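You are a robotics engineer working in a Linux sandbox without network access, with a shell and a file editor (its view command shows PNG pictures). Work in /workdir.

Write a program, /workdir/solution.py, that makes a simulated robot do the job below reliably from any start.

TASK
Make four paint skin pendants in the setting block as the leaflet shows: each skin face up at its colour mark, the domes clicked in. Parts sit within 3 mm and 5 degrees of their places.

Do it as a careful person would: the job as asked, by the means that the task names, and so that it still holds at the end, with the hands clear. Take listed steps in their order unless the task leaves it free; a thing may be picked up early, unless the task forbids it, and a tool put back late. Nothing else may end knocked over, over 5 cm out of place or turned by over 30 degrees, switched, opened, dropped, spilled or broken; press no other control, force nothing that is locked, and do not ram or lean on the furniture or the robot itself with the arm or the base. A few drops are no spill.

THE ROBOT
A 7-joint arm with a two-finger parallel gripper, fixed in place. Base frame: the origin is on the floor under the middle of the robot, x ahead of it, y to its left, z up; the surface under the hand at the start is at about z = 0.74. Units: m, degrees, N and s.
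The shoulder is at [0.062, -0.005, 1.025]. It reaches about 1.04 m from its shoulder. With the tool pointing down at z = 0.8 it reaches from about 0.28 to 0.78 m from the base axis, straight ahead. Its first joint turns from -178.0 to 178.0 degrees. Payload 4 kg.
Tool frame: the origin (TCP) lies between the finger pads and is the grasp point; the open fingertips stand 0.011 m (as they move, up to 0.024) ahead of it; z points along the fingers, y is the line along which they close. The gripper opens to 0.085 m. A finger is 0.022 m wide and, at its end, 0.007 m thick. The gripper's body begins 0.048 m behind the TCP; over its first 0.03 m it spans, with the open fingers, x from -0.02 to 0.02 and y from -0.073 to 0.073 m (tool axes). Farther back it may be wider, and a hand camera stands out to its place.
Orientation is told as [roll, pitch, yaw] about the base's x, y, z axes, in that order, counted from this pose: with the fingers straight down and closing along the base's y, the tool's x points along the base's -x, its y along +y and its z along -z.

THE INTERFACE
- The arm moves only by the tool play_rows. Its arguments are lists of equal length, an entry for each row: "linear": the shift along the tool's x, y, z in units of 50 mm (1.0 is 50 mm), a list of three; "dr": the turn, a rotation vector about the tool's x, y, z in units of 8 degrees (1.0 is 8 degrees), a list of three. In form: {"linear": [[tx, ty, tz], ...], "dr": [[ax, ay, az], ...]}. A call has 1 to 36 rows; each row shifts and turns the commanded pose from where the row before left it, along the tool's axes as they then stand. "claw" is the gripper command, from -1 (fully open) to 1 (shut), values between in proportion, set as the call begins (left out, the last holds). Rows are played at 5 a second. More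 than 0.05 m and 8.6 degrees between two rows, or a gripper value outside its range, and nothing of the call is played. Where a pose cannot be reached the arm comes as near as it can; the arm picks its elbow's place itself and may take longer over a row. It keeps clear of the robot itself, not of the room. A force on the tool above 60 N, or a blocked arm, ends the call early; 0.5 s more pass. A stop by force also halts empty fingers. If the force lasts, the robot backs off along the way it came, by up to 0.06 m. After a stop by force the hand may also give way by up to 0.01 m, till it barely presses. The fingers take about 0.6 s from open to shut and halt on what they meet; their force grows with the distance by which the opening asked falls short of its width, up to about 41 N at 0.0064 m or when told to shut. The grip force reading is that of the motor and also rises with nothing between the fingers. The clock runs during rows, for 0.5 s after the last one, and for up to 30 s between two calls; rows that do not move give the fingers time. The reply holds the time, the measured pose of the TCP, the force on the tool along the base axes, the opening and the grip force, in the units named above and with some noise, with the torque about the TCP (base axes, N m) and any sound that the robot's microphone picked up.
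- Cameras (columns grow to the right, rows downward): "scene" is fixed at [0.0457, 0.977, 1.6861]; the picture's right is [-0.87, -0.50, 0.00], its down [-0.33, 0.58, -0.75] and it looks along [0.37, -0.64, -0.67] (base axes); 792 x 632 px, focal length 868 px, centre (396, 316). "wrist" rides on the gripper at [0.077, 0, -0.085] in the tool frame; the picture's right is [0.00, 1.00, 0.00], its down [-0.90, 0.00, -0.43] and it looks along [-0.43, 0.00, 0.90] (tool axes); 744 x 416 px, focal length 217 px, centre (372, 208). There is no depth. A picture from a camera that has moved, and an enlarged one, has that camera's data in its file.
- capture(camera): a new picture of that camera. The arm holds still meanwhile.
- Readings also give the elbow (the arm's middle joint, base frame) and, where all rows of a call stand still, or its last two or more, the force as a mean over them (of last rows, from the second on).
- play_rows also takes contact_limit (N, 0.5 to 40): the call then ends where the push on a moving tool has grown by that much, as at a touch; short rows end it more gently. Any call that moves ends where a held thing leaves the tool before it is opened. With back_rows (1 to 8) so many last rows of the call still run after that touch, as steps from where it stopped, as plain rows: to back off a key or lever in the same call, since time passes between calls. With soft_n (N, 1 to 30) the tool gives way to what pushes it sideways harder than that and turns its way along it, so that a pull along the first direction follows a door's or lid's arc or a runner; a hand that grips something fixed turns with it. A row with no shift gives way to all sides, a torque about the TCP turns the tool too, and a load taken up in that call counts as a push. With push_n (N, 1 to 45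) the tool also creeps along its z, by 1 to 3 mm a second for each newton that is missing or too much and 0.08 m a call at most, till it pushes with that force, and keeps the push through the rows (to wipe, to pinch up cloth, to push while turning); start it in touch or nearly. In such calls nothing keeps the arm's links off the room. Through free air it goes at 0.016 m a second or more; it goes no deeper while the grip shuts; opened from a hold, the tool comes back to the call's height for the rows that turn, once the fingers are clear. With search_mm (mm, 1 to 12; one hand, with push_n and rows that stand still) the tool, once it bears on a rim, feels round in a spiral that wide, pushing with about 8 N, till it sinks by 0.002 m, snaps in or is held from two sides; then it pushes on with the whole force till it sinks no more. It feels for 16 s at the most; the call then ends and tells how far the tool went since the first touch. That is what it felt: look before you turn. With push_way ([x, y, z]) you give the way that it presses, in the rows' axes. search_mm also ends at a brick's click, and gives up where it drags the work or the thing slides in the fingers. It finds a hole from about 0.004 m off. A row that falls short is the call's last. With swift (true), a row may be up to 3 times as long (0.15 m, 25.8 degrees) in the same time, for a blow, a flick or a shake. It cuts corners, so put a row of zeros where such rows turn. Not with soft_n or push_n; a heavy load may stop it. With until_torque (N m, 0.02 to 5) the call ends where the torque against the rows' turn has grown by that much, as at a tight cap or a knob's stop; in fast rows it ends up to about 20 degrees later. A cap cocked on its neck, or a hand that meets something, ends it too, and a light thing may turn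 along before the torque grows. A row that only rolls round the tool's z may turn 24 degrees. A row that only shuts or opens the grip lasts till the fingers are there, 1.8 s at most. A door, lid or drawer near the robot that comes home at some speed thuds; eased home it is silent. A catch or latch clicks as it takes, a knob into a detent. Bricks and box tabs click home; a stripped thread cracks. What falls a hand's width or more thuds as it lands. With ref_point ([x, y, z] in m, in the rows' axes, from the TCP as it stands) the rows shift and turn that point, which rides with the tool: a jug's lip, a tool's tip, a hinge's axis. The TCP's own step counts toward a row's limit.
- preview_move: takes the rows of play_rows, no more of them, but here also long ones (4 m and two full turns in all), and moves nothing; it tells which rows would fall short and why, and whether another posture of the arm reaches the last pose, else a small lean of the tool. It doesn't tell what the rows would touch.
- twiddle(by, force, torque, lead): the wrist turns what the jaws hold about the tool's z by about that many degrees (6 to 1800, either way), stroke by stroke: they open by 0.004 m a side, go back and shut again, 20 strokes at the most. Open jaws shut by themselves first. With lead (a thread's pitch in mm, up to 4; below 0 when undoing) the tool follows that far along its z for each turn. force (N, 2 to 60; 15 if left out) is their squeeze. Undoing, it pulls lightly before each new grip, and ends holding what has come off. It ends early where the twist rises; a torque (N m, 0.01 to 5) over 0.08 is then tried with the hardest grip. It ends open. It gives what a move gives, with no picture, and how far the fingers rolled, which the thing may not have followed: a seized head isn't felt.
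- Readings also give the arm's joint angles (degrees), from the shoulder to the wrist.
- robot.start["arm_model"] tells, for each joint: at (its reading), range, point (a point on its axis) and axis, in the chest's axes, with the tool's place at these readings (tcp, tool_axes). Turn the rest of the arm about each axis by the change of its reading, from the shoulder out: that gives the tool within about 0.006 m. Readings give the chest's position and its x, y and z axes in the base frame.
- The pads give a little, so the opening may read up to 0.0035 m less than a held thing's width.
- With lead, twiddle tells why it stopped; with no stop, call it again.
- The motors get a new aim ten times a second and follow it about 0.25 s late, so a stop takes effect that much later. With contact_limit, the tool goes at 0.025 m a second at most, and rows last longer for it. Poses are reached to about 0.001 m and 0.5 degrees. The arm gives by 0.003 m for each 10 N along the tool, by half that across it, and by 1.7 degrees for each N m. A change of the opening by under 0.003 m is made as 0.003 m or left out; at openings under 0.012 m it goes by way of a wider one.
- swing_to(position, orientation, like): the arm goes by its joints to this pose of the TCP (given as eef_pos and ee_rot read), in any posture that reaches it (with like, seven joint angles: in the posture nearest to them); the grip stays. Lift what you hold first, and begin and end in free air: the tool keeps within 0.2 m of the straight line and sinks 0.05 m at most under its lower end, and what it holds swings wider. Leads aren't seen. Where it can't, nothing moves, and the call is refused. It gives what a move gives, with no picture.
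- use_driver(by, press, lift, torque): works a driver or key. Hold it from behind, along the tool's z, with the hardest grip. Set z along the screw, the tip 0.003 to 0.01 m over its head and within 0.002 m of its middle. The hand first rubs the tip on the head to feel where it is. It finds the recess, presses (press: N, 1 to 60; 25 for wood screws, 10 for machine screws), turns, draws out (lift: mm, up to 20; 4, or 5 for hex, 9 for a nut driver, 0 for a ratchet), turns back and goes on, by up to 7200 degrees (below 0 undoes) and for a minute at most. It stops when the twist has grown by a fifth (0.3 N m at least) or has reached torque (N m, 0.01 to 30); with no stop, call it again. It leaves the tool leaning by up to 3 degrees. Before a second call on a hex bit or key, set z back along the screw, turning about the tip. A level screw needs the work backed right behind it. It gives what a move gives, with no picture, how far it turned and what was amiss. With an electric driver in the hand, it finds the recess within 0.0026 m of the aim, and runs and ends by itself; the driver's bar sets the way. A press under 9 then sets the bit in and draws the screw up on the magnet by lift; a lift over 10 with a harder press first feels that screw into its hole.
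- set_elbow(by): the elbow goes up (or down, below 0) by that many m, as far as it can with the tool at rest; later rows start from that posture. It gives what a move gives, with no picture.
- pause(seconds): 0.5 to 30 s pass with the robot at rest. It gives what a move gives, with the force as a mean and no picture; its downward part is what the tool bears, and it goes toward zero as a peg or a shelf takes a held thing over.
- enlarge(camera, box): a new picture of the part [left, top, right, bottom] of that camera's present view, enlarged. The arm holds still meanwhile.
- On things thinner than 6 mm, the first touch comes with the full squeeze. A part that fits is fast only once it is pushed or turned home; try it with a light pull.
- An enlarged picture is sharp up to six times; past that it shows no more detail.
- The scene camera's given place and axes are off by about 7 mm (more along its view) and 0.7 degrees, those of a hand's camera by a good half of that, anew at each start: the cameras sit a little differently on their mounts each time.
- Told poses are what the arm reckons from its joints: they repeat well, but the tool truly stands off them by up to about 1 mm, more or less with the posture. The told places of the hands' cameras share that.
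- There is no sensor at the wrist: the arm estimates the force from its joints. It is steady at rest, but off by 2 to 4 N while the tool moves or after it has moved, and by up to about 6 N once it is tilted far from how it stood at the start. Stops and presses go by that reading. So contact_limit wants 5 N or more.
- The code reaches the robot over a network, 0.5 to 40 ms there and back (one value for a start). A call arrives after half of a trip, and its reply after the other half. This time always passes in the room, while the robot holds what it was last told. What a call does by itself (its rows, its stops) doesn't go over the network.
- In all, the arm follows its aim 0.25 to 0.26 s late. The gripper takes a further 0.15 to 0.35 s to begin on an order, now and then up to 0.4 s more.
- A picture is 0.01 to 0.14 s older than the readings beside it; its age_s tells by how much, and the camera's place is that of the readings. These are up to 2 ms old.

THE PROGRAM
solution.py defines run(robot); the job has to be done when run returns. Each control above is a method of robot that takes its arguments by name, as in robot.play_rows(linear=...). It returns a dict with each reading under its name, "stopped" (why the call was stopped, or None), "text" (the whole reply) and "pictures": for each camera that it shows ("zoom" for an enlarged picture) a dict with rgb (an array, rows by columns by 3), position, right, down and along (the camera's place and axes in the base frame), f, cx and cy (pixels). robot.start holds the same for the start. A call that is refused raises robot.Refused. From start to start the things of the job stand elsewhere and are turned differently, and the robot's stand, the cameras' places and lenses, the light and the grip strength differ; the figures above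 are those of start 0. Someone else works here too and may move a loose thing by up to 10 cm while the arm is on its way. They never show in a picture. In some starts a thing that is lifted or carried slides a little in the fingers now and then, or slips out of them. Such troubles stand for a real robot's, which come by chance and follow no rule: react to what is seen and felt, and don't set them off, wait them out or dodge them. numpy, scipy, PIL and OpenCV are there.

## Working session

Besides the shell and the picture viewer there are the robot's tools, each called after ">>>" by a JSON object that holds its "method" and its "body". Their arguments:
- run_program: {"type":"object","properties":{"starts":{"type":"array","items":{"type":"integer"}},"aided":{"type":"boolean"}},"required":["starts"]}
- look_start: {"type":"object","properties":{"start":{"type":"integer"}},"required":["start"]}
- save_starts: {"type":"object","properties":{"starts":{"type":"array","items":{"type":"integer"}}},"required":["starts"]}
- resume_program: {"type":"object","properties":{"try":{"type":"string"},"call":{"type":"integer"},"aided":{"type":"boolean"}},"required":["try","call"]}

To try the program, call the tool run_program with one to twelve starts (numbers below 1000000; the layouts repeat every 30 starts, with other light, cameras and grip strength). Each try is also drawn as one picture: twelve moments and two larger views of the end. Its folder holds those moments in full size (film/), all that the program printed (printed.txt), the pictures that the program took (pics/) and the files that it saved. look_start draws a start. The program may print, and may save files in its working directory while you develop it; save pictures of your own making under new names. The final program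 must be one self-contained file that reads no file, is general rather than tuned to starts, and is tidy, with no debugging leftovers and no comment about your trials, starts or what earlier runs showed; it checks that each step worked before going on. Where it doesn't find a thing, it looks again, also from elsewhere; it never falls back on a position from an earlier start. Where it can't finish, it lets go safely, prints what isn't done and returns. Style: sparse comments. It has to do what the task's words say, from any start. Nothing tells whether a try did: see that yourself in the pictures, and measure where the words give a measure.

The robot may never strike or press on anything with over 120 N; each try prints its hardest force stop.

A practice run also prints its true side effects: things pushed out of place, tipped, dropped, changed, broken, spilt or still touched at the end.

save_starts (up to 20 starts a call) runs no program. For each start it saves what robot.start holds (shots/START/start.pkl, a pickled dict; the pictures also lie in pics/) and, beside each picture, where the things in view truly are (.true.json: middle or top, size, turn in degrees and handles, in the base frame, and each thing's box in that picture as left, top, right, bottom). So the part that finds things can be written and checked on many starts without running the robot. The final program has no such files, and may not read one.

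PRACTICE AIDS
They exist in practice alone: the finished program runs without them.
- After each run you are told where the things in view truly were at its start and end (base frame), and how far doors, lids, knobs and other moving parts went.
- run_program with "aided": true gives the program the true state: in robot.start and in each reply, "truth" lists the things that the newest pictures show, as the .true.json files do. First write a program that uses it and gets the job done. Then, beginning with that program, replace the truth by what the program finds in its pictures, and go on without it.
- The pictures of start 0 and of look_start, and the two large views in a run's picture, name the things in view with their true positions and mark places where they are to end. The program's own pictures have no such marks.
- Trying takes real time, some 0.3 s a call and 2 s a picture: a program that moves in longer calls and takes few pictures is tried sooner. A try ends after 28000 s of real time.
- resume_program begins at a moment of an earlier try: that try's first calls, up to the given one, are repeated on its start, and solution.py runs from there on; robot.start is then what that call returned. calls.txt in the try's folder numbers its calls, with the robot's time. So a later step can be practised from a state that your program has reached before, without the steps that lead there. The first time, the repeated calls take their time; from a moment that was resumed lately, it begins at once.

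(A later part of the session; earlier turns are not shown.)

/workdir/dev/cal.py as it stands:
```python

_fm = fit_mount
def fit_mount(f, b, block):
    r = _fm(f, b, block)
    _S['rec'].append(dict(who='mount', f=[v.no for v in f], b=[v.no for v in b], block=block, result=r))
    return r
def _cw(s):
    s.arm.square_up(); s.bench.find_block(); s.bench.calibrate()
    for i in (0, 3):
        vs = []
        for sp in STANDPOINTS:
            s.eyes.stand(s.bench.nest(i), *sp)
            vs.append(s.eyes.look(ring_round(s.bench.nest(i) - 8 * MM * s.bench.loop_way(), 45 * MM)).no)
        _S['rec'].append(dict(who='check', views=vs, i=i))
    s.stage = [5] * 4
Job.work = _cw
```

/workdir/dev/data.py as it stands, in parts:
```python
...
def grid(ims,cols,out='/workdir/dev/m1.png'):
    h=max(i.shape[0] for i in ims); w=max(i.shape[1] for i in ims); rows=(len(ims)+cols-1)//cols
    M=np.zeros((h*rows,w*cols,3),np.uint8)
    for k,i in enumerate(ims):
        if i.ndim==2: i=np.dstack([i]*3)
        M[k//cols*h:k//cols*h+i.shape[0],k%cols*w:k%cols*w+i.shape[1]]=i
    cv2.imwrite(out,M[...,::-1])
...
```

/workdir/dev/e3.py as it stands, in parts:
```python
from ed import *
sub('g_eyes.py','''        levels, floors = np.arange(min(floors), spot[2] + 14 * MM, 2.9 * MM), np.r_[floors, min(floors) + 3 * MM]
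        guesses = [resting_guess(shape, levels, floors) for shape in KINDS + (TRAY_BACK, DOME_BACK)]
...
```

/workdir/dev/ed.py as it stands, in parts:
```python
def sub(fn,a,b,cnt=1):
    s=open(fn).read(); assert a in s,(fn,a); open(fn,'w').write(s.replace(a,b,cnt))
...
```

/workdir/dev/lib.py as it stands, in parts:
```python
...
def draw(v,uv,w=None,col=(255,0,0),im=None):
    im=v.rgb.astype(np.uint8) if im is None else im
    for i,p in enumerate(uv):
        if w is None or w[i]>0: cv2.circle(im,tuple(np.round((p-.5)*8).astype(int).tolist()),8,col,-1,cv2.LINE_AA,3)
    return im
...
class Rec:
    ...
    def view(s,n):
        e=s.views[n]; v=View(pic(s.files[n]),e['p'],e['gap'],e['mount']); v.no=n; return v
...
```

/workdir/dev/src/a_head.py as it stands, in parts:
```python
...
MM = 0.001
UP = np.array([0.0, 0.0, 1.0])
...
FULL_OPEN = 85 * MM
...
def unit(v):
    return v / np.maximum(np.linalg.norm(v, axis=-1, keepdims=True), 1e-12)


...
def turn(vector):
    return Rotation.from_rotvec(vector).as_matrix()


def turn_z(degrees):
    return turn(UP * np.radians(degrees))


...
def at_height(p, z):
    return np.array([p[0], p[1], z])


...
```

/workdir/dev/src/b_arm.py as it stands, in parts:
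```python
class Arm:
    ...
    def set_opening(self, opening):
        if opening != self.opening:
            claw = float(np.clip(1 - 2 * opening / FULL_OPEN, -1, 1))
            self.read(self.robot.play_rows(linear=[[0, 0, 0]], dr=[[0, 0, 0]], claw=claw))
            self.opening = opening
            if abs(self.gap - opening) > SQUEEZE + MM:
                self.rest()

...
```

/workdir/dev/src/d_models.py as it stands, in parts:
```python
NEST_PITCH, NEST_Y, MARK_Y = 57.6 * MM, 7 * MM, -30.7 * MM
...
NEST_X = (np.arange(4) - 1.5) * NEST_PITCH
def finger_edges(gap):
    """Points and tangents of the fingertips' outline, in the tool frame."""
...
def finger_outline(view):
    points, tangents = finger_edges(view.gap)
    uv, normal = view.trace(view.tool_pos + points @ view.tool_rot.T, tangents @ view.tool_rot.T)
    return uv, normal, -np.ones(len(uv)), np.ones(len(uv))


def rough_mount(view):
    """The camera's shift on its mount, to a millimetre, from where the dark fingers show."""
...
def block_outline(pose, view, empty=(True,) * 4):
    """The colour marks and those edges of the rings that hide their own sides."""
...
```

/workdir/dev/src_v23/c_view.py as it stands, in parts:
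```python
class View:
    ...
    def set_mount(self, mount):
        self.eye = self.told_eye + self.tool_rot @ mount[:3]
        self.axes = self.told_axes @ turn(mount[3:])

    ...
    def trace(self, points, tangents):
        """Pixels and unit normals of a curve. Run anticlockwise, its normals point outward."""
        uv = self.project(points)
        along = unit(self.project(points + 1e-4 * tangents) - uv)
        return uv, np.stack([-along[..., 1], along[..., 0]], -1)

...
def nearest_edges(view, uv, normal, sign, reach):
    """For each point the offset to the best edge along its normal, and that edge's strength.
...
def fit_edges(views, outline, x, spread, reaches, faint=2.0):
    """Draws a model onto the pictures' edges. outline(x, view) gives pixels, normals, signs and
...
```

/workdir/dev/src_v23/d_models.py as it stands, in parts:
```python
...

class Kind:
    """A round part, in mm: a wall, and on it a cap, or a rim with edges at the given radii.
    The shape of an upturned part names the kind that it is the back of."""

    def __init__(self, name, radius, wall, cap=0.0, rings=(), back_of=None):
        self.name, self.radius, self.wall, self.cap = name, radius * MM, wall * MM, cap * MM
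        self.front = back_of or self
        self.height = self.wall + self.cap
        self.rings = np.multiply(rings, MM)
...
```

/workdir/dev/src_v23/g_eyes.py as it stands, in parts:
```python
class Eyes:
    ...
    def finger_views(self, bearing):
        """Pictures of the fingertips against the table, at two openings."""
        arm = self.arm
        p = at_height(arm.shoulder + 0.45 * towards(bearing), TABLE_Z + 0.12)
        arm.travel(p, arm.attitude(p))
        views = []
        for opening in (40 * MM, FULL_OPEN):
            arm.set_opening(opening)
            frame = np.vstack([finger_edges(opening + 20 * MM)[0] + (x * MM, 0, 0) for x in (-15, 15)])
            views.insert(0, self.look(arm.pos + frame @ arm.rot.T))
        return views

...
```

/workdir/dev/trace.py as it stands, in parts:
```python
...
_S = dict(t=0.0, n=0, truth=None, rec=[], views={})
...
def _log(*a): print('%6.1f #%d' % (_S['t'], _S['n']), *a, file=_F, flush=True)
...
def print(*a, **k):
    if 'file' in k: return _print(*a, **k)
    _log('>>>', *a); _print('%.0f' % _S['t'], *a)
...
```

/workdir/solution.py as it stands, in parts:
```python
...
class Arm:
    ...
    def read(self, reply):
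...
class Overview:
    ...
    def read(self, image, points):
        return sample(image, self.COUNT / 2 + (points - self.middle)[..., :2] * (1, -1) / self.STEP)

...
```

```bash
cd /workdir/dev; python - <<'EOF'
old=open('src_v23/d_models.py').read()
open('src/d_models.py','a').write('\n\n'+old[old.index('class Kind:'):])
EOF
diff src/d_models.py src_v23/d_models.py
cat > build.sh <<'EOF'
#!/bin/sh
cd /workdir/dev; cat src/*.py $@ > /workdir/solution.py; python -m pyflakes /workdir/solution.py 2>/dev/null; (cd /tmp; python -c "import runpy;runpy.run_path('/workdir/solution.py')['run']") && wc -l /workdir/solution.py
EOF
./build.sh trace.py cal.py
```

```text
63,64c63,65
< def fit_mount(finger_views, block_views, block):
<     """The camera's error on its mount: the fingers give its place, the block from several sides its turn."""
---
> def fit_mount(finger_views, block_view, block):
>     """The camera's error on its mount: the fingers give its place, the level block its tilt."""
>     views = finger_views + [block_view]
69c70
<         return block_outline(x[6:], view) if view in block_views else finger_outline(view)
---
>         return block_outline(x[6:], view) if view is block_view else finger_outline(view)
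71,72c72,73
<     block_views[0].set_mount(mount)
<     block = fit_edges(block_views[:1], block_outline, block, [4 * MM] * 3 + [2], (24, 16, 10, 6))[0]
---
>     block_view.set_mount(mount)
>     block = fit_edges([block_view], block_outline, block, [4 * MM] * 3 + [2], (24, 16, 10, 6))[0]
74,75c75,76
<     x = fit_edges(finger_views + block_views, outline, np.r_[mount, block], spread, (10, 8, 5, 3, 2))[0]
<     shares = [fit_edges([view], outline, x, np.full(10, 1e-7), (2,))[1] for view in finger_views + block_views[:1]]
---
>     x = fit_edges(views, outline, np.r_[mount, block], spread, (10, 8, 5, 3, 2))[0]
>     shares = [fit_edges([view], outline, x, np.full(10, 1e-7), (2,))[1] for view in views]
1726 /workdir/solution.py
```

>>> {"method": "run_program", "body": {"starts": [101,113,111,102,117], "aided": true}}

```text
start 101: the program ran to its end; ended at 44 s after 43 calls; force stops 0; side effects: none; picture: runs/031_start101/film.png
truly, at the start (base frame, m): setting block middle [0.414, -0.428, 0.753], turned -39.0 degrees; pendant tray middle [0.505, -0.246, 0.753], turned 173.0 degrees; pink paint skin disc middle [0.314, -0.587, 0.76], turned -135.0 degrees; pendant tray middle [0.695, -0.222, 0.754], turned -176.0 degrees; blue paint skin disc middle [0.224, -0.585, 0.76], turned -135.0 degrees; pendant tray middle [0.583, -0.381, 0.751], turned 38.0 degrees; orange paint skin disc middle [0.27, -0.631, 0.76], turned -135.0 degrees; pendant tray middle [0.642, -0.164, 0.754], turned 1.0 degrees; green paint skin disc middle [0.268, -0.541, 0.76], turned -135.0 degrees; clear dome middle [0.179, -0.629, 0.755], turned -135.0 degrees; clear dome middle [0.148, -0.665, 0.755], turned 26.0 degrees; clear dome middle [0.225, -0.675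, 0.755], turned -135.0 degrees; clear dome middle [0.16, -0.728, 0.755], turned 155.0 degrees; paint skin board middle [0.229, -0.629, 0.749], turned -135.0 degrees
truly, at the end (base frame, m): setting block middle [0.414, -0.428, 0.753], turned -39.0 degrees; pendant tray middle [0.505, -0.246, 0.753], turned 173.0 degrees; pink paint skin disc middle [0.314, -0.587, 0.76], turned -135.0 degrees; pendant tray middle [0.695, -0.222, 0.754], turned -176.0 degrees; blue paint skin disc middle [0.224, -0.585, 0.76], turned -135.0 degrees; pendant tray middle [0.583, -0.381, 0.751], turned 38.0 degrees; orange paint skin disc middle [0.27, -0.631, 0.76], turned -135.0 degrees; pendant tray middle [0.642, -0.164, 0.754], turned 1.0 degrees; green paint skin disc middle [0.268, -0.541, 0.76], turned -135.0 degrees; clear dome middle [0.179, -0.629, 0.755], turned -135.0 degrees; clear dome middle [0.148, -0.665, 0.755], turned 26.0 degrees; clear dome middle [0.225, -0.675, 0.755], turned -135.0 degrees; clear dome middle [0.16, -0.728, 0.755], turned 155.0 degrees; pendant tray board middle [0.604, -0.255, 0.744], turned -135.0 degrees; paint skin board middle [0.229, -0.629, 0.749], turned -135.0 degrees; pendant leaflet middle [0.596, -0.678, 0.873], turned -135.0 degrees
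44 end, 43 calls, real 15 s

start 113: the program ran to its end; ended at 45 s after 43 calls; force stops 0; side effects: none; picture: runs/031_start113/film.png
truly, at the start (base frame, m): setting block middle [0.61, 0.233, 0.753], turned -167.0 degrees; pendant tray middle [0.628, 0.395, 0.754], turned -78.0 degrees; pink paint skin disc middle [0.68, 0.01, 0.76], turned -88.0 degrees; pendant tray middle [0.651, 0.54, 0.754], turned -65.0 degrees; blue paint skin disc middle [0.618, -0.054, 0.76], turned -88.0 degrees; pendant tray middle [0.719, 0.426, 0.754], turned -110.0 degrees; orange paint skin disc middle [0.683, -0.052, 0.76], turned -88.0 degrees; pendant tray middle [0.608, 0.451, 0.754], turned 21.0 degrees; green paint skin disc middle [0.615, 0.008, 0.76], turned -88.0 degrees; clear dome middle [0.578, -0.119, 0.753], turned -78.0 degrees; clear dome middle [0.577, -0.189, 0.752], turned 170.0 degrees; clear dome middle [0.685, -0.115, 0.755], turned -88.0 degrees; clear dome middle [0.661, -0.21, 0.754], turned 115.0 degrees
truly, at the end (base frame, m): setting block middle [0.61, 0.233, 0.753], turned -167.0 degrees; pendant tray middle [0.628, 0.395, 0.754], turned -78.0 degrees; pink paint skin disc middle [0.68, 0.01, 0.76], turned -88.0 degrees; pendant tray middle [0.651, 0.54, 0.754], turned -65.0 degrees; blue paint skin disc middle [0.618, -0.054, 0.76], turned -88.0 degrees; orange paint skin disc middle [0.683, -0.052, 0.76], turned -88.0 degrees; pendant tray middle [0.608, 0.451, 0.754], turned 21.0 degrees; green paint skin disc middle [0.615, 0.008, 0.76], turned -88.0 degrees; clear dome middle [0.578, -0.119, 0.753], turned -78.0 degrees; clear dome middle [0.577, -0.189, 0.752], turned 170.0 degrees; clear dome middle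 [0.685, -0.115, 0.755], turned -88.0 degrees; clear dome middle [0.661, -0.21, 0.754], turned 115.0 degrees; pendant tray board middle [0.655, 0.447, 0.744], turned -78.0 degrees; paint skin board middle [0.654, -0.081, 0.749], turned -88.0 degrees; pendant leaflet middle [0.942, 0.174, 0.873], turned -92.0 degrees
44 end, 43 calls, real 16 s

start 111: the program ran to its end; ended at 67 s after 58 calls; force stops 0; side effects: none; picture: runs/031_start111/film.png
truly, at the start (base frame, m): setting block middle [0.632, 0.154, 0.753], turned -169.0 degrees; pendant tray middle [0.637, 0.316, 0.754], turned 167.0 degrees; pink paint skin disc middle [0.687, -0.043, 0.76], turned -90.0 degrees; pendant tray middle [0.601, 0.396, 0.754], turned -92.0 degrees; blue paint skin disc middle [0.622, -0.105, 0.76], turned -90.0 degrees; pendant tray middle [0.638, 0.46, 0.752], turned -154.0 degrees; orange paint skin disc middle [0.687, -0.105, 0.76], turned -90.0 degrees; pendant tray middle [0.698, 0.294, 0.754], turned 146.0 degrees; green paint skin disc middle [0.622, -0.043, 0.76], turned -90.0 degrees; clear dome middle [0.591, -0.17, 0.755], turned -163.0 degrees; clear dome middle [0.578, -0.248, 0.753], turned -19.0 degrees; clear dome middle [0.674, -0.155, 0.755], turned -68.0 degrees; clear dome middle [0.68, -0.253, 0.755], turned 53.0 degrees
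truly, at the end (base frame, m): setting block middle [0.632, 0.154, 0.753], turned -169.0 degrees; pendant tray middle [0.637, 0.316, 0.754], turned 167.0 degrees; pink paint skin disc middle [0.687, -0.043, 0.76], turned -90.0 degrees; pendant tray middle [0.601, 0.396, 0.754], turned -92.0 degrees; blue paint skin disc middle [0.622, -0.105, 0.76], turned -90.0 degrees; pendant tray middle [0.638, 0.46, 0.752], turned -154.0 degrees; orange paint skin disc middle [0.687, -0.105, 0.76], turned -90.0 degrees; pendant tray middle [0.698, 0.294, 0.754], turned 146.0 degrees; green paint skin disc middle [0.622, -0.043, 0.76], turned -90.0 degrees; clear dome middle [0.591, -0.17, 0.755], turned -163.0 degrees; clear dome middle [0.578, -0.248, 0.753], turned -19.0 degrees; clear dome middle [0.674, -0.155, 0.755], turned -68.0 degrees; clear dome middle [0.68, -0.253, 0.755], turned 53.0 degrees; pendant tray board middle [0.638, 0.361, 0.744], turned -92.0 degrees; paint skin board middle [0.657, -0.133, 0.749], turned -90.0 degrees; pendant leaflet middle [0.928, 0.135, 0.873], turned -76.0 degrees
67 end, 58 calls, real 22 s

start 102: the program ran to its end; ended at 68 s after 68 calls; force stops 0; side effects: none; picture: runs/031_start102/film.png
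truly, at the start (base frame, m): setting block middle [0.618, 0.153, 0.753], turned -128.0 degrees; pendant tray middle [0.604, 0.396, 0.754], turned 30.0 degrees; pink paint skin disc middle [0.688, -0.039, 0.76], turned -93.0 degrees; pendant tray middle [0.586, 0.47, 0.754], turned 91.0 degrees; blue paint skin disc middle [0.62, -0.098, 0.76], turned -93.0 degrees; pendant tray middle [0.721, 0.333, 0.754], turned 150.0 degrees; orange paint skin disc middle [0.685, -0.101, 0.76], turned -93.0 degrees; pendant tray middle [0.707, 0.47, 0.754], turned 179.0 degrees; green paint skin disc middle [0.624, -0.036, 0.76], turned -93.0 degrees; clear dome middle [0.575, -0.128, 0.753], turned 167.0 degrees; clear dome middle [0.614, -0.222, 0.755], turned -93.0 degrees; clear dome middle [0.733, -0.114, 0.753], turned -84.0 degrees; clear dome middle [0.721, -0.234, 0.755], turned 57.0 degrees; pendant tray board middle [0.659, 0.398, 0.744], turned -89.0 degrees
truly, at the end (base frame, m): setting block middle [0.618, 0.153, 0.753], turned -128.0 degrees; pendant tray middle [0.604, 0.396, 0.754], turned 30.0 degrees; pink paint skin disc middle [0.688, -0.039, 0.76], turned -93.0 degrees; pendant tray middle [0.586, 0.47, 0.754], turned 91.0 degrees; blue paint skin disc middle [0.62, -0.098, 0.76], turned -93.0 degrees; pendant tray middle [0.721, 0.333, 0.754], turned 150.0 degrees; orange paint skin disc middle [0.685, -0.101, 0.76], turned -93.0 degrees; pendant tray middle [0.707, 0.47, 0.754], turned 179.0 degrees; green paint skin disc middle [0.624, -0.036, 0.76], turned -93.0 degrees; clear dome middle [0.575, -0.128, 0.753], turned 167.0 degrees; clear dome middle [0.614, -0.222, 0.755], turned -93.0 degrees; clear dome middle [0.733, -0.114, 0.753],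 turned -84.0 degrees; clear dome middle [0.721, -0.234, 0.755], turned 57.0 degrees; paint skin board middle [0.654, -0.127, 0.749], turned -93.0 degrees; pendant tray board middle [0.659, 0.398, 0.744], turned -89.0 degrees; pendant leaflet middle [0.923, 0.184, 0.873], turned -103.0 degrees
68 end, 68 calls, real 25 s

start 117: the program ran to its end; ended at 50 s after 49 calls; force stops 0; side effects: none; picture: runs/031_start117/film.png
truly, at the start (base frame, m): setting block middle [0.518, 0.142, 0.753], turned 20.0 degrees; pendant tray middle [0.563, 0.323, 0.754], turned -145.0 degrees; pink paint skin disc middle [0.587, -0.093, 0.76], turned -90.0 degrees; pendant tray middle [0.472, 0.382, 0.754], turned 81.0 degrees; blue paint skin disc middle [0.522, -0.155, 0.76], turned -90.0 degrees; pendant tray middle [0.636, 0.423, 0.745], turned -91.0 degrees; orange paint skin disc middle [0.587, -0.155, 0.76], turned -90.0 degrees; pendant tray middle [0.511, 0.292, 0.754], turned 19.0 degrees; green paint skin disc middle [0.522, -0.093, 0.76], turned -90.0 degrees; clear dome middle [0.478, -0.223, 0.752], turned 34.0 degrees; clear dome middle [0.522, -0.279, 0.755], turned -90.0 degrees; clear dome middle [0.634, -0.2, 0.754], turned 82.0 degrees; clear dome middle [0.581, -0.314, 0.753], turned 18.0 degrees; paint skin board middle [0.557, -0.183, 0.749], turned -90.0 degrees
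truly, at the end (base frame, m): setting block middle [0.518, 0.142, 0.753], turned 20.0 degrees; pendant tray middle [0.563, 0.323, 0.754], turned -145.0 degrees; pink paint skin disc middle [0.587, -0.093, 0.76], turned -90.0 degrees; pendant tray middle [0.472, 0.382, 0.754], turned 81.0 degrees; blue paint skin disc middle [0.522, -0.155, 0.76], turned -90.0 degrees; orange paint skin disc middle [0.587, -0.155, 0.76], turned -90.0 degrees; pendant tray middle [0.511, 0.292, 0.754], turned 19.0 degrees; green paint skin disc middle [0.522, -0.093, 0.76], turned -90.0 degrees; clear dome middle [0.478, -0.223, 0.752], turned 34.0 degrees; clear dome middle [0.522, -0.279, 0.755], turned -90.0 degrees; clear dome middle [0.634, -0.2, 0.754], turned 82.0 degrees; clear dome middle [0.581, -0.314, 0.753], turned 18.0 degrees; pendant tray board middle [0.543, 0.359, 0.744], turned -77.0 degrees; paint skin board middle [0.557, -0.183, 0.749], turned -90.0 degrees; pendant leaflet middle [0.837, 0.073, 0.873], turned -90.0 degrees
50 end, 49 calls, real 18 s
```

```bash
cd /workdir/dev; cat > t22.py <<'EOF'
from lib import *
def fm2(fv,bv,block,tw):
    mount=rough_mount(fv[0])
    def outline(x,view):
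        view.set_mount(x[:6])
        if view in bv: return block_outline(x[6:10],view)
        p,t=finger_edges(view.gap); r=view.tool_rot@turn(x[10:13])
        uv,n=view.trace(view.tool_pos+p@r.T,t@r.T); return uv,n,-np.ones(len(uv)),np.ones(len(uv))
    bv[0].set_mount(mount)
    block=fit_edges(bv[:1],block_outline,block,[4*MM]*3+[2],(24,16,10,6))[0]
    x=fit_edges(fv+bv,outline,np.r_[mount,block,0,0,0],[MM]*3+[.007]*3+[2*MM]*3+[1]+list(tw),(10,8,5,3,2))[0]
    sh=[fit_edges([v],outline,x,np.full(13,1e-7),(2,))[1] for v in fv+bv]
    return x[:6],x[6:10],np.array(sh),np.degrees(x[10:])
for run in sorted(glob.glob('/workdir/runs/031_*')):
    R=Rec(run); m=[r for r in R.rec if r['who']=='mount'][-1]; print(run, len([r for r in R.rec if r['who']=='mount']))
    for name,nb,tw in (('1view',1,[1e-8]*3),('3view',3,[1e-8]*3),('3v+tw',3,[1e-8,1e-8,.005])):
        fv=[R.view(n) for n in m['f']]; bv=[R.view(n) for n in m['b']][:nb]
        mount,pose,sh,t=fm2(fv,bv,m['block'],tw); out=[]
        for r in R.rec:
            if r['who']=='check':
                vs=[R.view(n) for n in r['views']]; q=[]
                for v in vs:
                    v.set_mount(mount); x,s=fit_edges([v],block_outline,pose,[1.5*MM]*2+[1e-7,.7],(18,12,7,4,2,2)); q.append(x[:3]+turn_z(x[3])@(NEST_X[r['i']],NEST_Y,0))
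                lat=unit(at_height(vs[2].eye-vs[1].eye,0)); o=np.cross(lat,UP); d=q[2]-q[1]
                out+= [d@o*1e3,d@lat*1e3]
        print('  ',name,mount[:3]*1e3,np.degrees(mount[3:]),pose*(1e3,1e3,1e3,1),'sh',sh,'tw %.2f'%t[2],'res',np.array(out))
EOF
python t22.py
```

```text
/workdir/runs/031_start101 1
   1view [-1.63  1.36 -3.49] [-0.04  0.01  0.06] [ 414.8  -425.43  763.93  -39.75] sh [0.83 0.83 1.  ] tw -0.00 res [-1.5   1.98 -1.35  2.13]
   3view [-2.03  0.06 -3.35] [ 0.1   0.57 -0.07] [ 414.47 -425.88  763.12  -39.33] sh [0.65 1.   1.   1.   0.97] tw -0.00 res [-0.1   0.89 -0.01  1.02]
   3v+tw [-1.99  0.06 -3.38] [ 0.08  0.56 -0.08] [ 414.5  -425.82  763.16  -39.32] sh [0.75 1.   1.   1.   0.98] tw -0.11 res [-0.11  0.91  0.    1.03]
/workdir/runs/031_start102 2
   1view [-1.78  1.38 -4.86] [ 0.01 -0.32  0.01] [ 619.18  151.69  764.17 -127.62] sh [0.79 1.   1.  ] tw -0.00 res [0.24 2.12 0.32 1.86]
   3view [-1.1   1.84 -4.21] [-0.4  -0.54 -0.08] [ 618.1   151.91  763.23 -127.7 ] sh [0.79 1.   1.   0.95 1.  ] tw -0.00 res [0.21 1.66 0.23 1.21]
   3v+tw [-1.05  1.89 -4.18] [-0.42 -0.57 -0.13] [ 618.03  152.03  763.25 -127.67] sh [0.81 1.   1.   0.95 1.  ] tw -0.19 res [0.28 1.69 0.28 1.18]
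/workdir/runs/031_start111 1
   1view [ 1.65 -2.17 -2.78] [-0.17 -0.23  0.19] [ 631.56  153.    764.23 -169.14] sh [0.81 1.   1.  ] tw -0.00 res [0.31 1.6  0.96 1.96]
   3view [ 1.87 -1.54 -2.58] [-0.3  -0.51  0.2 ] [ 631.24  153.28  763.38 -169.34] sh [0.81 1.   1.   0.98 1.  ] tw -0.00 res [-0.16  0.79  0.36  1.18]
   3v+tw [ 1.87 -1.53 -2.58] [-0.3  -0.51  0.19] [ 631.23  153.32  763.39 -169.33] sh [0.81 1.   1.   0.98 0.99] tw -0.05 res [-0.14  0.78  0.38  1.18]
/workdir/runs/031_start113 1
   1view [-3.97 -2.02  5.9 ] [0.02 0.11 0.08] [ 609.06  230.41  763.51 -167.02] sh [0.81 0.85 1.  ] tw -0.00 res [1.47 2.54 2.01 1.8 ]
   3view [-4.77 -0.39  5.67] [ 0.43 -0.68  0.06] [ 609.33  231.67  762.93 -167.34] sh [0.54 1.   1.   1.   1.  ] tw 0.00 res [-0.04  1.01  0.21  0.48]
   3v+tw [-4.78 -0.39  5.6 ] [ 0.43 -0.68  0.05] [ 609.34  231.68  763.   -167.33] sh [0.6 1.  1.  1.  1. ] tw -0.12 res [-0.04  1.01  0.22  0.47]
/workdir/runs/031_start117 1
   1view [-4.31  5.5   7.84] [-0.14 -0.21 -0.15] [517.53 144.52 764.21  20.16] sh [0.9 1.  1. ] tw 0.00 res [-0.58  1.68 -0.04  2.07]
   3view [-3.98  5.27  8.16] [-0.37 -0.1  -0.13] [517.15 144.19 763.31  20.32] sh [0.94 1.   0.99 1.   0.85] tw 0.00 res [-0.35  0.93  0.07  1.37]
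   3v+tw [-3.99  5.25  8.15] [-0.37 -0.09 -0.11] [517.17 144.14 763.34  20.31] sh [0.94 1.   0.99 1.   0.84] tw 0.04 res [-0.37  0.93  0.07  1.38]
```

```bash
cd /workdir/dev; cat > t23.py <<'EOF'
from lib import *
ims=[]
for run in sorted(glob.glob('/workdir/runs/031_*')):
    R=Rec(run); m=[r for r in R.rec if r['who']=='mount'][-1]; mount=m['result'][0]
    print(run,[ (r['result'][2], r['result'][1][2]) for r in R.rec if r['who']=='mount'])
    for n in m['f']:
        v=R.view(n); v.set_mount(mount); uv,no,sg,w=finger_outline(v)
        off,st=nearest_edges(v,uv,no,sg,4); px=v.f/np.linalg.norm(v.tool_pos-v.eye)/1e3
        print('   gap %.1f px/mm %.1f'%(v.gap*1e3,px),np.median(off.reshape(6,8),1)/px)
        if '113' in run: ims.append(draw(v,uv))
grid(ims,1)
EOF
python t23.py
```

```text
/workdir/runs/031_start101 [(np.float64(0.6458333333333334), np.float64(0.7631215542787984))]
   gap 85.3 px/mm 5.0 [-0.03  0.31 -0.18 -0.21  0.27 -0.25]
   gap 40.4 px/mm 9.5 [ 0.08 -0.02 -0.01  0.01 -0.06 -0.03]
/workdir/runs/031_start102 [(np.float64(0.3333333333333333), np.float64(0.7626409201301987)), (np.float64(0.7916666666666666), np.float64(0.7632268166170019))]
   gap 85.2 px/mm 5.0 [-0.01  0.1   0.05 -0.44  0.04 -0.03]
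   gap 40.4 px/mm 9.4 [ 0.05 -0.   -0.01 -0.05 -0.03 -0.02]
/workdir/runs/031_start111 [(np.float64(0.8125), np.float64(0.7633788390370307))]
   gap 85.1 px/mm 4.9 [-0.13  0.07  0.01 -0.29  0.08 -0.02]
   gap 40.5 px/mm 9.3 [ 0.01 -0.   -0.   -0.   -0.04 -0.01]
/workdir/runs/031_start113 [(np.float64(0.5416666666666666), np.float64(0.7629304920140993))]
   gap 84.8 px/mm 5.4 [-0.1   0.37 -0.18 -0.19  0.25 -0.24]
   gap 40.4 px/mm 10.3 [ 0.08 -0.01 -0.01  0.   -0.07 -0.01]
/workdir/runs/031_start117 [(np.float64(0.9375), np.float64(0.7633078196885497))]
   gap 85.2 px/mm 5.5 [ 0.    0.17  0.02 -0.2   0.13 -0.03]
   gap 40.8 px/mm 10.4 [-0.06 -0.02 -0.04  0.02  0.    0.03]
```

View /workdir/dev/m1.png

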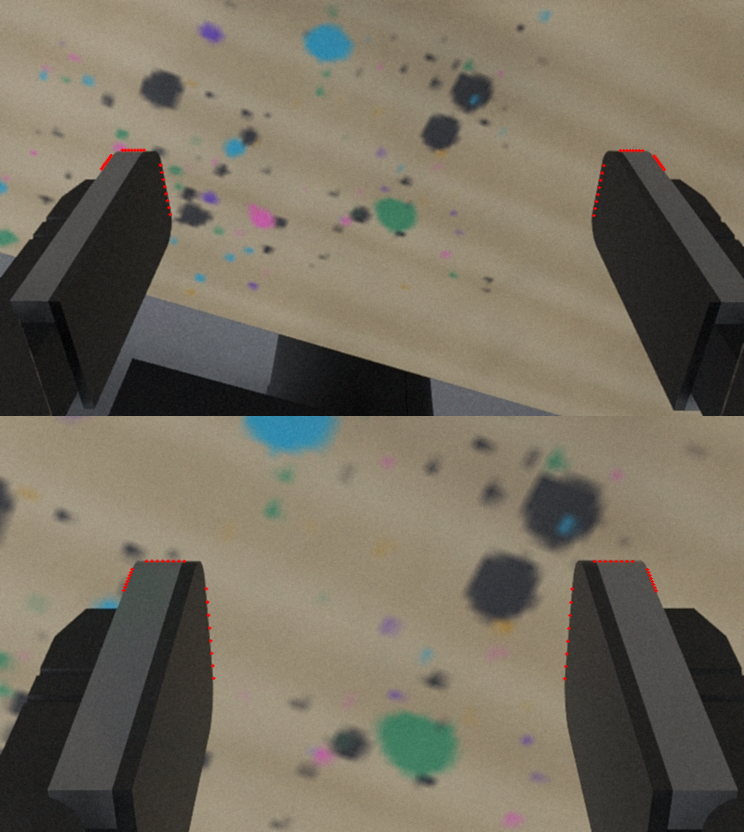

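```bash
cd /workdir/dev; cat > e42.py <<'EOF'
from ed import *
sub('g_eyes.py', """        views = []
        for opening in (40 * MM, FULL_OPEN):
            arm.set_opening(opening)
            frame = np.vstack([finger_edges(opening + 20 * MM)[0] + (x * MM, 0, 0) for x in (-15, 15)])
""", """        frame = np.vstack([finger_edges(FULL_OPEN + 20 * MM)[0] + (x * MM, 0, 0) for x in (-15, 15)])
        views = []
        for opening in (40 * MM, FULL_OPEN):
            arm.set_opening(opening)
""")
EOF
cd src; PYTHONPATH=.. python ../e42.py; cd ..; cat >> trace.py <<'EOF'
_fm0 = fit_mount
def fit_mount(f, b, block):
    r = _fm0(f, b, block); _log('fit_mount share %.2f' % r[2])
    _S['rec'].append(dict(who='mount', f=[v.no for v in f], b=[v.no for v in b], block=block, result=r))
    return r
EOF
./build.sh trace.py; for r in "119 640 690" "116 340 380"  "116 447 490"; do set -- $r; echo == $1; awk -v A=$2 -v B=$3 '{n=substr($2,2)+0; if(n>=A&&n<=B) print}' ../runs/029_start$1/trace.txt | grep -v "  check_held" | cut -c1-150; done;  awk '{n=substr($2,2)+0; if(n>=622&&n<=640) print}' ../runs/029_start119/trace.txt | cut -c1-150
```

```text
1715 /workdir/solution.py
== 119
 775.6 #642 see_block True nest 3 [625.4 232.9 763.3] yaw 81.4
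 775.6 #643   bring tray [626.  233.  763.5] tilt 0.4 sc 0.61 sh 0.86  d [0.6 0.  0.2] dt 0.4
 775.6 #644 check_held base [-0.1 -0.  25.2] axis [0.3 0.1] gap 29.5 
 775.6 #644 bring seat [626.  233.  769.5]
 781.7 #646    ! stopped in row 19:  [626.2 232.5 797.3] [0.6, 0.4, 1.4] 0.0295
 786.0 #649    ! stopped in row 10:  [626.  232.5 797.5] [-0.5, 1.2, 0.8] 0.0295
 790.5 #652    ! stopped in row 11:  [626.5 233.1 797.4] [0.0, -0.2, -0.2] 0.0295
 791.5 #653 >>> Pendant 4, dome: the dome does not go in.
 791.5 #653 free_places [623.4 332.9 748. ]
 797.4 #655    ! stopped in row 16:  [623.4 333.3 774. ] [0.1, 0.8, 0.6] 0.0295
 797.4 #655 let_go at [623.5 333.3 748.8] spin -40 lean 0.5
 809.2 #667 identify [623.4 332.9] -> dome [623.1 332.8 748.3] tilt 0.6 sc 0.71 sh 0.91 
 809.2 #667 take_step =========== 3 [4, 4, 4, 2]
 809.2 #667 plan_grip dome lean 0 slant 0 spin 7 h 3.4
 814.7 #671   grip dome [623.3 333.  748.3] tilt 0.0 sc 0.77 sh 0.94  d [0.2 0.1 0.1] dt 0.0
 821.4 #677 check_held base [-0.1 -0.  27.4] axis [-0.  0.] gap 30.0 
 826.4 #680 see_block True nest 3 [625.4 233.  763.5] yaw 81.4
 826.4 #681   bring tray [626.2 233.2 763.7] tilt 0.2 sc 0.62 sh 0.87  d [0.8 0.2 0.2] dt 0.2
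 826.4 #682 check_held base [-0.1 -0.  27.3] axis [0.1 0.1] gap 30.0 
 826.4 #682 bring seat [626.2 233.2 769.7]
 833.2 #684    ! stopped in row 23:  [626.4 233.7 797.5] [0.2, 0.9, -0.5] 0.03
 834.2 #685 let_go at [626.3 233.7 770.2] spin -32 lean 0.2
 836.9 #687 take_step =========== 3 [4, 4, 4, 3]
== 116
 415.3 #346   review tray [ 336.9 -411.8  764.2] tilt 0.1 sc 0.79 sh 0.96  d [ 0.1 -0.7 -0. ] dt 0.1
 415.3 #346   review tray [ 336.9 -411.8  764.2] tilt 0.2 sc 0.79 sh 0.95  d [ 0.1 -0.7 -0.1] dt 0.2
 415.3 #346 review loop 0.2
 415.3 #346 take_step =========== 3 [1, 1, 1, 1]
 415.3 #346 plan_grip skin lean 0 slant 0 spin -1 h -2.0
 420.8 #350   grip skin [ 311.1 -581.7  758.3] tilt 0.0 sc 0.68 sh 0.96 hue -33 0.43 d [ 0.2  0.  -0. ] dt 0.0
 426.9 #354 >>> Pendant 1, skin: the fingers missed a skin.
 440.4 #367 identify [ 311.4 -582.5] -> skin [ 310.8 -581.8  757.9] tilt 0.5 sc 0.52 sh 0.98 hue -34 0.43
 440.4 #367 look_for 8 parts 0 spots
 440.4 #367 take_step =========== 0 [1, 1, 1, 1]
 440.4 #367 plan_grip skin lean 0 slant 0 spin -1 h -2.0
 447.0 #371   grip skin [ 311.  -581.4  758. ] tilt 0.1 sc 0.66 sh 0.94 hue -34 0.43 d [0.2 0.3 0. ] dt 0.1
 453.7 #377 check_held base [ 0.1  0.  21.8] axis [ 0.  -0.2] gap 29.2 
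 458.7 #380 see_block True nest 0 [ 468.9 -523.6  763.7] yaw 139.4
== 116
 533.6 #447    ! stopped in row 9: the held thing left the tool; the commanded pose is now the measured one  [ 325.9 -523.1  803.4] [-0.3, -0.4, 0.1] 
 533.6 #447 >>> Pendant 3, skin: a skin slipped from the fingers.
 545.2 #460 identify [ 309.9 -555.5] -> skin [ 310.8 -553.   748.2] tilt 0.2 sc 0.50 sh 0.96 hue 24 0.59
 545.2 #460 look_for 6 parts 0 spots
 545.2 #460 take_step =========== 2 [2, 2, 1, 1]
 545.2 #460 plan_grip skin lean 0 slant 0 spin 13 h 0.8
 550.7 #464   grip skin [ 310.8 -552.8  748.2] tilt 0.1 sc 0.63 sh 0.96 hue 24 0.59 d [ 0.1  0.2 -0. ] dt 0.1
 559.7 #474 let_go at [ 311.4 -552.3  748.2] spin 12 lean 0.4
 563.1 #476 >>> Pendant 3, skin: the fingers missed a skin.
 573.9 #489 identify [ 308.9 -554.5] -> skin [ 309.3 -554.5  748.3] tilt 0.4 sc 0.52 sh 0.98 hue 24 0.60
 573.9 #489 look_for 6 parts 0 spots
 573.9 #489 take_step =========== 2 [2, 2, 1, 1]
 573.9 #489 plan_grip skin lean 0 slant 0 spin -55 h 0.8
 748.7 #622   grip dome [ 727.7 -225.2  748.8] tilt 0.2 sc 0.67 sh 0.85  d [0.4 0.1 0.2] dt 0.2
 755.5 #628   check_held dome [ 727.7 -224.9  776. ] tilt 0.1 sc 0.62 sh 0.87  d [-0.1  0.   0.1] dt 0.0
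 755.5 #628   check_held dome [ 727.8 -224.9  776.3] tilt 0.2 sc 0.41 sh 0.96  d [-0.   0.   0.3] dt 0.1
 755.5 #628   check_held dome [ 727.5 -224.8  775.5] tilt 0.4 sc 0.64 sh 0.91  d [-0.4  0.1 -0.5] dt 0.5
 755.5 #628 check_held base [-0.1 -0.  25.3] axis [0.1 0.1] gap 30.5 
 762.0 #631 see_block True nest 3 [625.5 232.9 763.3] yaw 81.4
 762.0 #632   bring tray [624.5 232.8 763.5] tilt 0.2 sc 0.65 sh 0.86  d [-1.  -0.1  0.3] dt 0.2
 762.0 #633   check_held dome [586.4 237.7 783.7] tilt 0.2 sc 0.51 sh 0.90  d [-0.  0.  0.] dt 0.1
 762.0 #633   check_held dome [586.4 237.7 783.7] tilt 0.3 sc 0.31 sh 0.89  d [-0.   0.   0.1] dt 0.1
 762.0 #633   check_held dome [584.4 237.7 780.4] tilt 0.6 sc 0.55 sh 0.89  d [-2.  -0.  -3.2] dt 0.6
 762.0 #633 check_held base [-0.1 -0.  25.2] axis [0.2 0.1] gap 30.5 
 762.0 #633 bring seat [624.5 232.8 769.5]
 767.9 #635    ! stopped in row 21:  [624.3 232.9 797.3] [-0.3, 0.7, 0.4] 0.0305
 772.2 #638    ! stopped in row 10:  [626.  232.8 797.3] [-0.5, 0.6, 0.7] 0.0305
```

```bash
cd /workdir/dev; sed -n 349,356p ../runs/029_start116/calls.txt; cat > ../solution.py <<'EOF'
def run(robot):
    print(robot.start["eef_pos"], robot.start["contact_force"])
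    r = robot.play_rows(linear=[[0, 0, 0.04]] * 7, dr=[[0, 0, 0]] * 7, contact_limit=6)
    print(r["stopped"], r["text"][:900])
EOF
cp ../solution.py /tmp/mini1.py; cat > ../solution.py <<'EOF'
def run(robot):
    print(robot.start["stopped"], robot.start["text"][:1200])
EOF
```

```text
349 420.8 s pause
350 420.8 s enlarge
351 421.6 s play_rows
352 424.4 s play_rows
353 425.3 s play_rows
354 426.9 s play_rows
355 428.1 s play_rows
356 430.1 s play_rows
```

>>> {"method": "resume_program", "body": {"try": "029_start116", "call": 352, "aided": true}}

```text
start 116: the program ran to its end; ended at 424 s after 0 calls; force stops 0; side effects: none; picture: runs/032_start116/film.png
truly, at the start (base frame, m): setting block middle [0.408, -0.461, 0.753], turned 140.0 degrees; pendant tray middle [0.557, -0.206, 0.754], turned 34.0 degrees; pink paint skin disc middle [0.311, -0.581, 0.76], turned -130.0 degrees; pendant tray middle [0.701, -0.247, 0.752], turned -75.0 degrees; blue paint skin disc middle [0.221, -0.587, 0.76], turned -130.0 degrees; pendant tray middle [0.624, -0.29, 0.754], turned -94.0 degrees; orange paint skin disc middle [0.271, -0.629, 0.76], turned -130.0 degrees; pendant tray middle [0.596, -0.149, 0.752], turned 18.0 degrees; green paint skin disc middle [0.261, -0.539, 0.76], turned -130.0 degrees; clear dome middle [0.134, -0.625, 0.754], turned -77.0 degrees; clear dome middle [0.118, -0.705, 0.754], turned -6.0 degrees; clear dome middle [0.195, -0.663, 0.755], turned -62.0 degrees; clear dome middle [0.167, -0.748, 0.753], turned 143.0 degrees; paint skin board middle [0.23, -0.631, 0.749], turned -130.0 degrees
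truly, at the end (base frame, m): setting block middle [0.408, -0.461, 0.753], turned 140.0 degrees; pendant tray middle [0.422, -0.489, 0.769], turned 140.0 degrees; pink paint skin disc middle [0.311, -0.581, 0.76], turned -130.0 degrees; pendant tray middle [0.334, -0.415, 0.769], turned 140.0 degrees; blue paint skin disc middle [0.221, -0.587, 0.76], turned -130.0 degrees; pendant tray middle [0.466, -0.527, 0.769], turned 139.0 degrees; orange paint skin disc middle [0.271, -0.629, 0.76], turned -130.0 degrees; pendant tray middle [0.378, -0.452, 0.769], turned 139.0 degrees; green paint skin disc middle [0.261, -0.539, 0.76], turned -130.0 degrees; clear dome middle [0.134, -0.625, 0.754], turned -77.0 degrees; clear dome middle [0.118, -0.705, 0.754], turned -6.0 degrees; clear dome middle [0.195, -0.663, 0.755], turned -62.0 degrees; clear dome middle [0.167, -0.748, 0.753], turned 143.0 degrees; paint skin board middle [0.23, -0.631, 0.749], turned -130.0 degrees; pendant leaflet middle [0.645, -0.596, 0.873], turned -141.0 degrees; pair of blue shorts middle [0.318, -0.931, 0.773], its own corners (two of the hem, then the upper outer ends) [[0.342, -0.971, 0.741], [0.428, -0.873, 0.741], [0.353, -0.8, 0.746], [0.23, -0.887, 0.742]], the middle of its top edge [0.357, -0.864, 0.741], 18% lying open
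None clock: 424.4
eef_pos: [0.3114, -0.5823, 0.7817]
ee_rot: [-0.1, 0.0, 112.7]
contact_force: [-1.2, -0.4, -0.1]
ft_torque: [0.12, -0.2, 0.17]
finger_gap: 0.0405
grasp_force: 0.0
joint angles: [-67.0, 58.6, -0.3, 60.4, 0.2, 60.9, -0.6]
elbow: [0.1961, -0.333, 1.2438]
joints allow a turn about the tool's z of: [200.0, -200.0]
chest position: [-0.0, -0.0, 1.0248]
chest axes: [[1.0, 0.0, 0.0], [0.0, 1.0, 0.0], [0.0, 0.0, 1.0]]
```

```bash
cd /workdir/dev; cp /tmp/mini1.py ../solution.py
```

```text
(no output)
```

>>> {"method": "resume_program", "body": {"try": "029_start116", "call": 351, "aided": true}}

```text
start 116: the program ran to its end; ended at 424 s after 1 calls; force stops 0; side effects: none; picture: runs/033_start116/film.png
truly, at the start (base frame, m): setting block middle [0.408, -0.461, 0.753], turned 140.0 degrees; pendant tray middle [0.557, -0.206, 0.754], turned 34.0 degrees; pink paint skin disc middle [0.311, -0.581, 0.76], turned -130.0 degrees; pendant tray middle [0.701, -0.247, 0.752], turned -75.0 degrees; blue paint skin disc middle [0.221, -0.587, 0.76], turned -130.0 degrees; pendant tray middle [0.624, -0.29, 0.754], turned -94.0 degrees; orange paint skin disc middle [0.271, -0.629, 0.76], turned -130.0 degrees; pendant tray middle [0.596, -0.149, 0.752], turned 18.0 degrees; green paint skin disc middle [0.261, -0.539, 0.76], turned -130.0 degrees; clear dome middle [0.134, -0.625, 0.754], turned -77.0 degrees; clear dome middle [0.118, -0.705, 0.754], turned -6.0 degrees; clear dome middle [0.195, -0.663, 0.755], turned -62.0 degrees; clear dome middle [0.167, -0.748, 0.753], turned 143.0 degrees; paint skin board middle [0.23, -0.631, 0.749], turned -130.0 degrees
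truly, at the end (base frame, m): setting block middle [0.408, -0.461, 0.753], turned 140.0 degrees; pendant tray middle [0.422, -0.489, 0.769], turned 140.0 degrees; pink paint skin disc middle [0.311, -0.581, 0.76], turned -130.0 degrees; pendant tray middle [0.334, -0.415, 0.769], turned 140.0 degrees; blue paint skin disc middle [0.221, -0.587, 0.76], turned -130.0 degrees; pendant tray middle [0.466, -0.527, 0.769], turned 139.0 degrees; orange paint skin disc middle [0.271, -0.629, 0.76], turned -130.0 degrees; pendant tray middle [0.378, -0.452, 0.769], turned 139.0 degrees; green paint skin disc middle [0.261, -0.539, 0.76], turned -130.0 degrees; clear dome middle [0.134, -0.625, 0.754], turned -77.0 degrees; clear dome middle [0.118, -0.705, 0.754], turned -6.0 degrees; clear dome middle [0.195, -0.663, 0.755], turned -62.0 degrees; clear dome middle [0.167, -0.748, 0.753], turned 143.0 degrees; paint skin board middle [0.23, -0.631, 0.749], turned -130.0 degrees; pendant leaflet middle [0.645, -0.596, 0.873], turned -141.0 degrees; pair of blue shorts middle [0.318, -0.931, 0.773], its own corners (two of the hem, then the upper outer ends) [[0.342, -0.971, 0.741], [0.428, -0.873, 0.741], [0.353, -0.8, 0.746], [0.23, -0.887, 0.742]], the middle of its top edge [0.357, -0.864, 0.741], 18% lying open
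[0.3114, -0.5818, 0.794] [0.1, -2.2, 0.3]
None clock: 424.2
eef_pos: [0.3114, -0.5817, 0.7809]
ee_rot: [-0.1, 0.0, 112.7]
contact_force: [-0.1, 0.2, 1.0]
ft_torque: [0.08, -0.06, 0.08]
finger_gap: 0.0405
grasp_force: 0.0
joint angles: [-66.9, 58.7, -0.3, 60.5, 0.2, 60.8, -0.6]
elbow: [0.196, -0.333, 1.2439]
joints allow a turn about the tool's z of: [200.0, -200.0]
chest position: [-0.0, -0.0, 1.0248]
chest axes: [[1.0, 0.0, 0.0], [0.0, 1.0, 0.0], [0.0, 0.0, 1.0]]
```

```bash
cd /workdir/dev; ./build.sh trace.py
```

```text
1715 /workdir/solution.py
```

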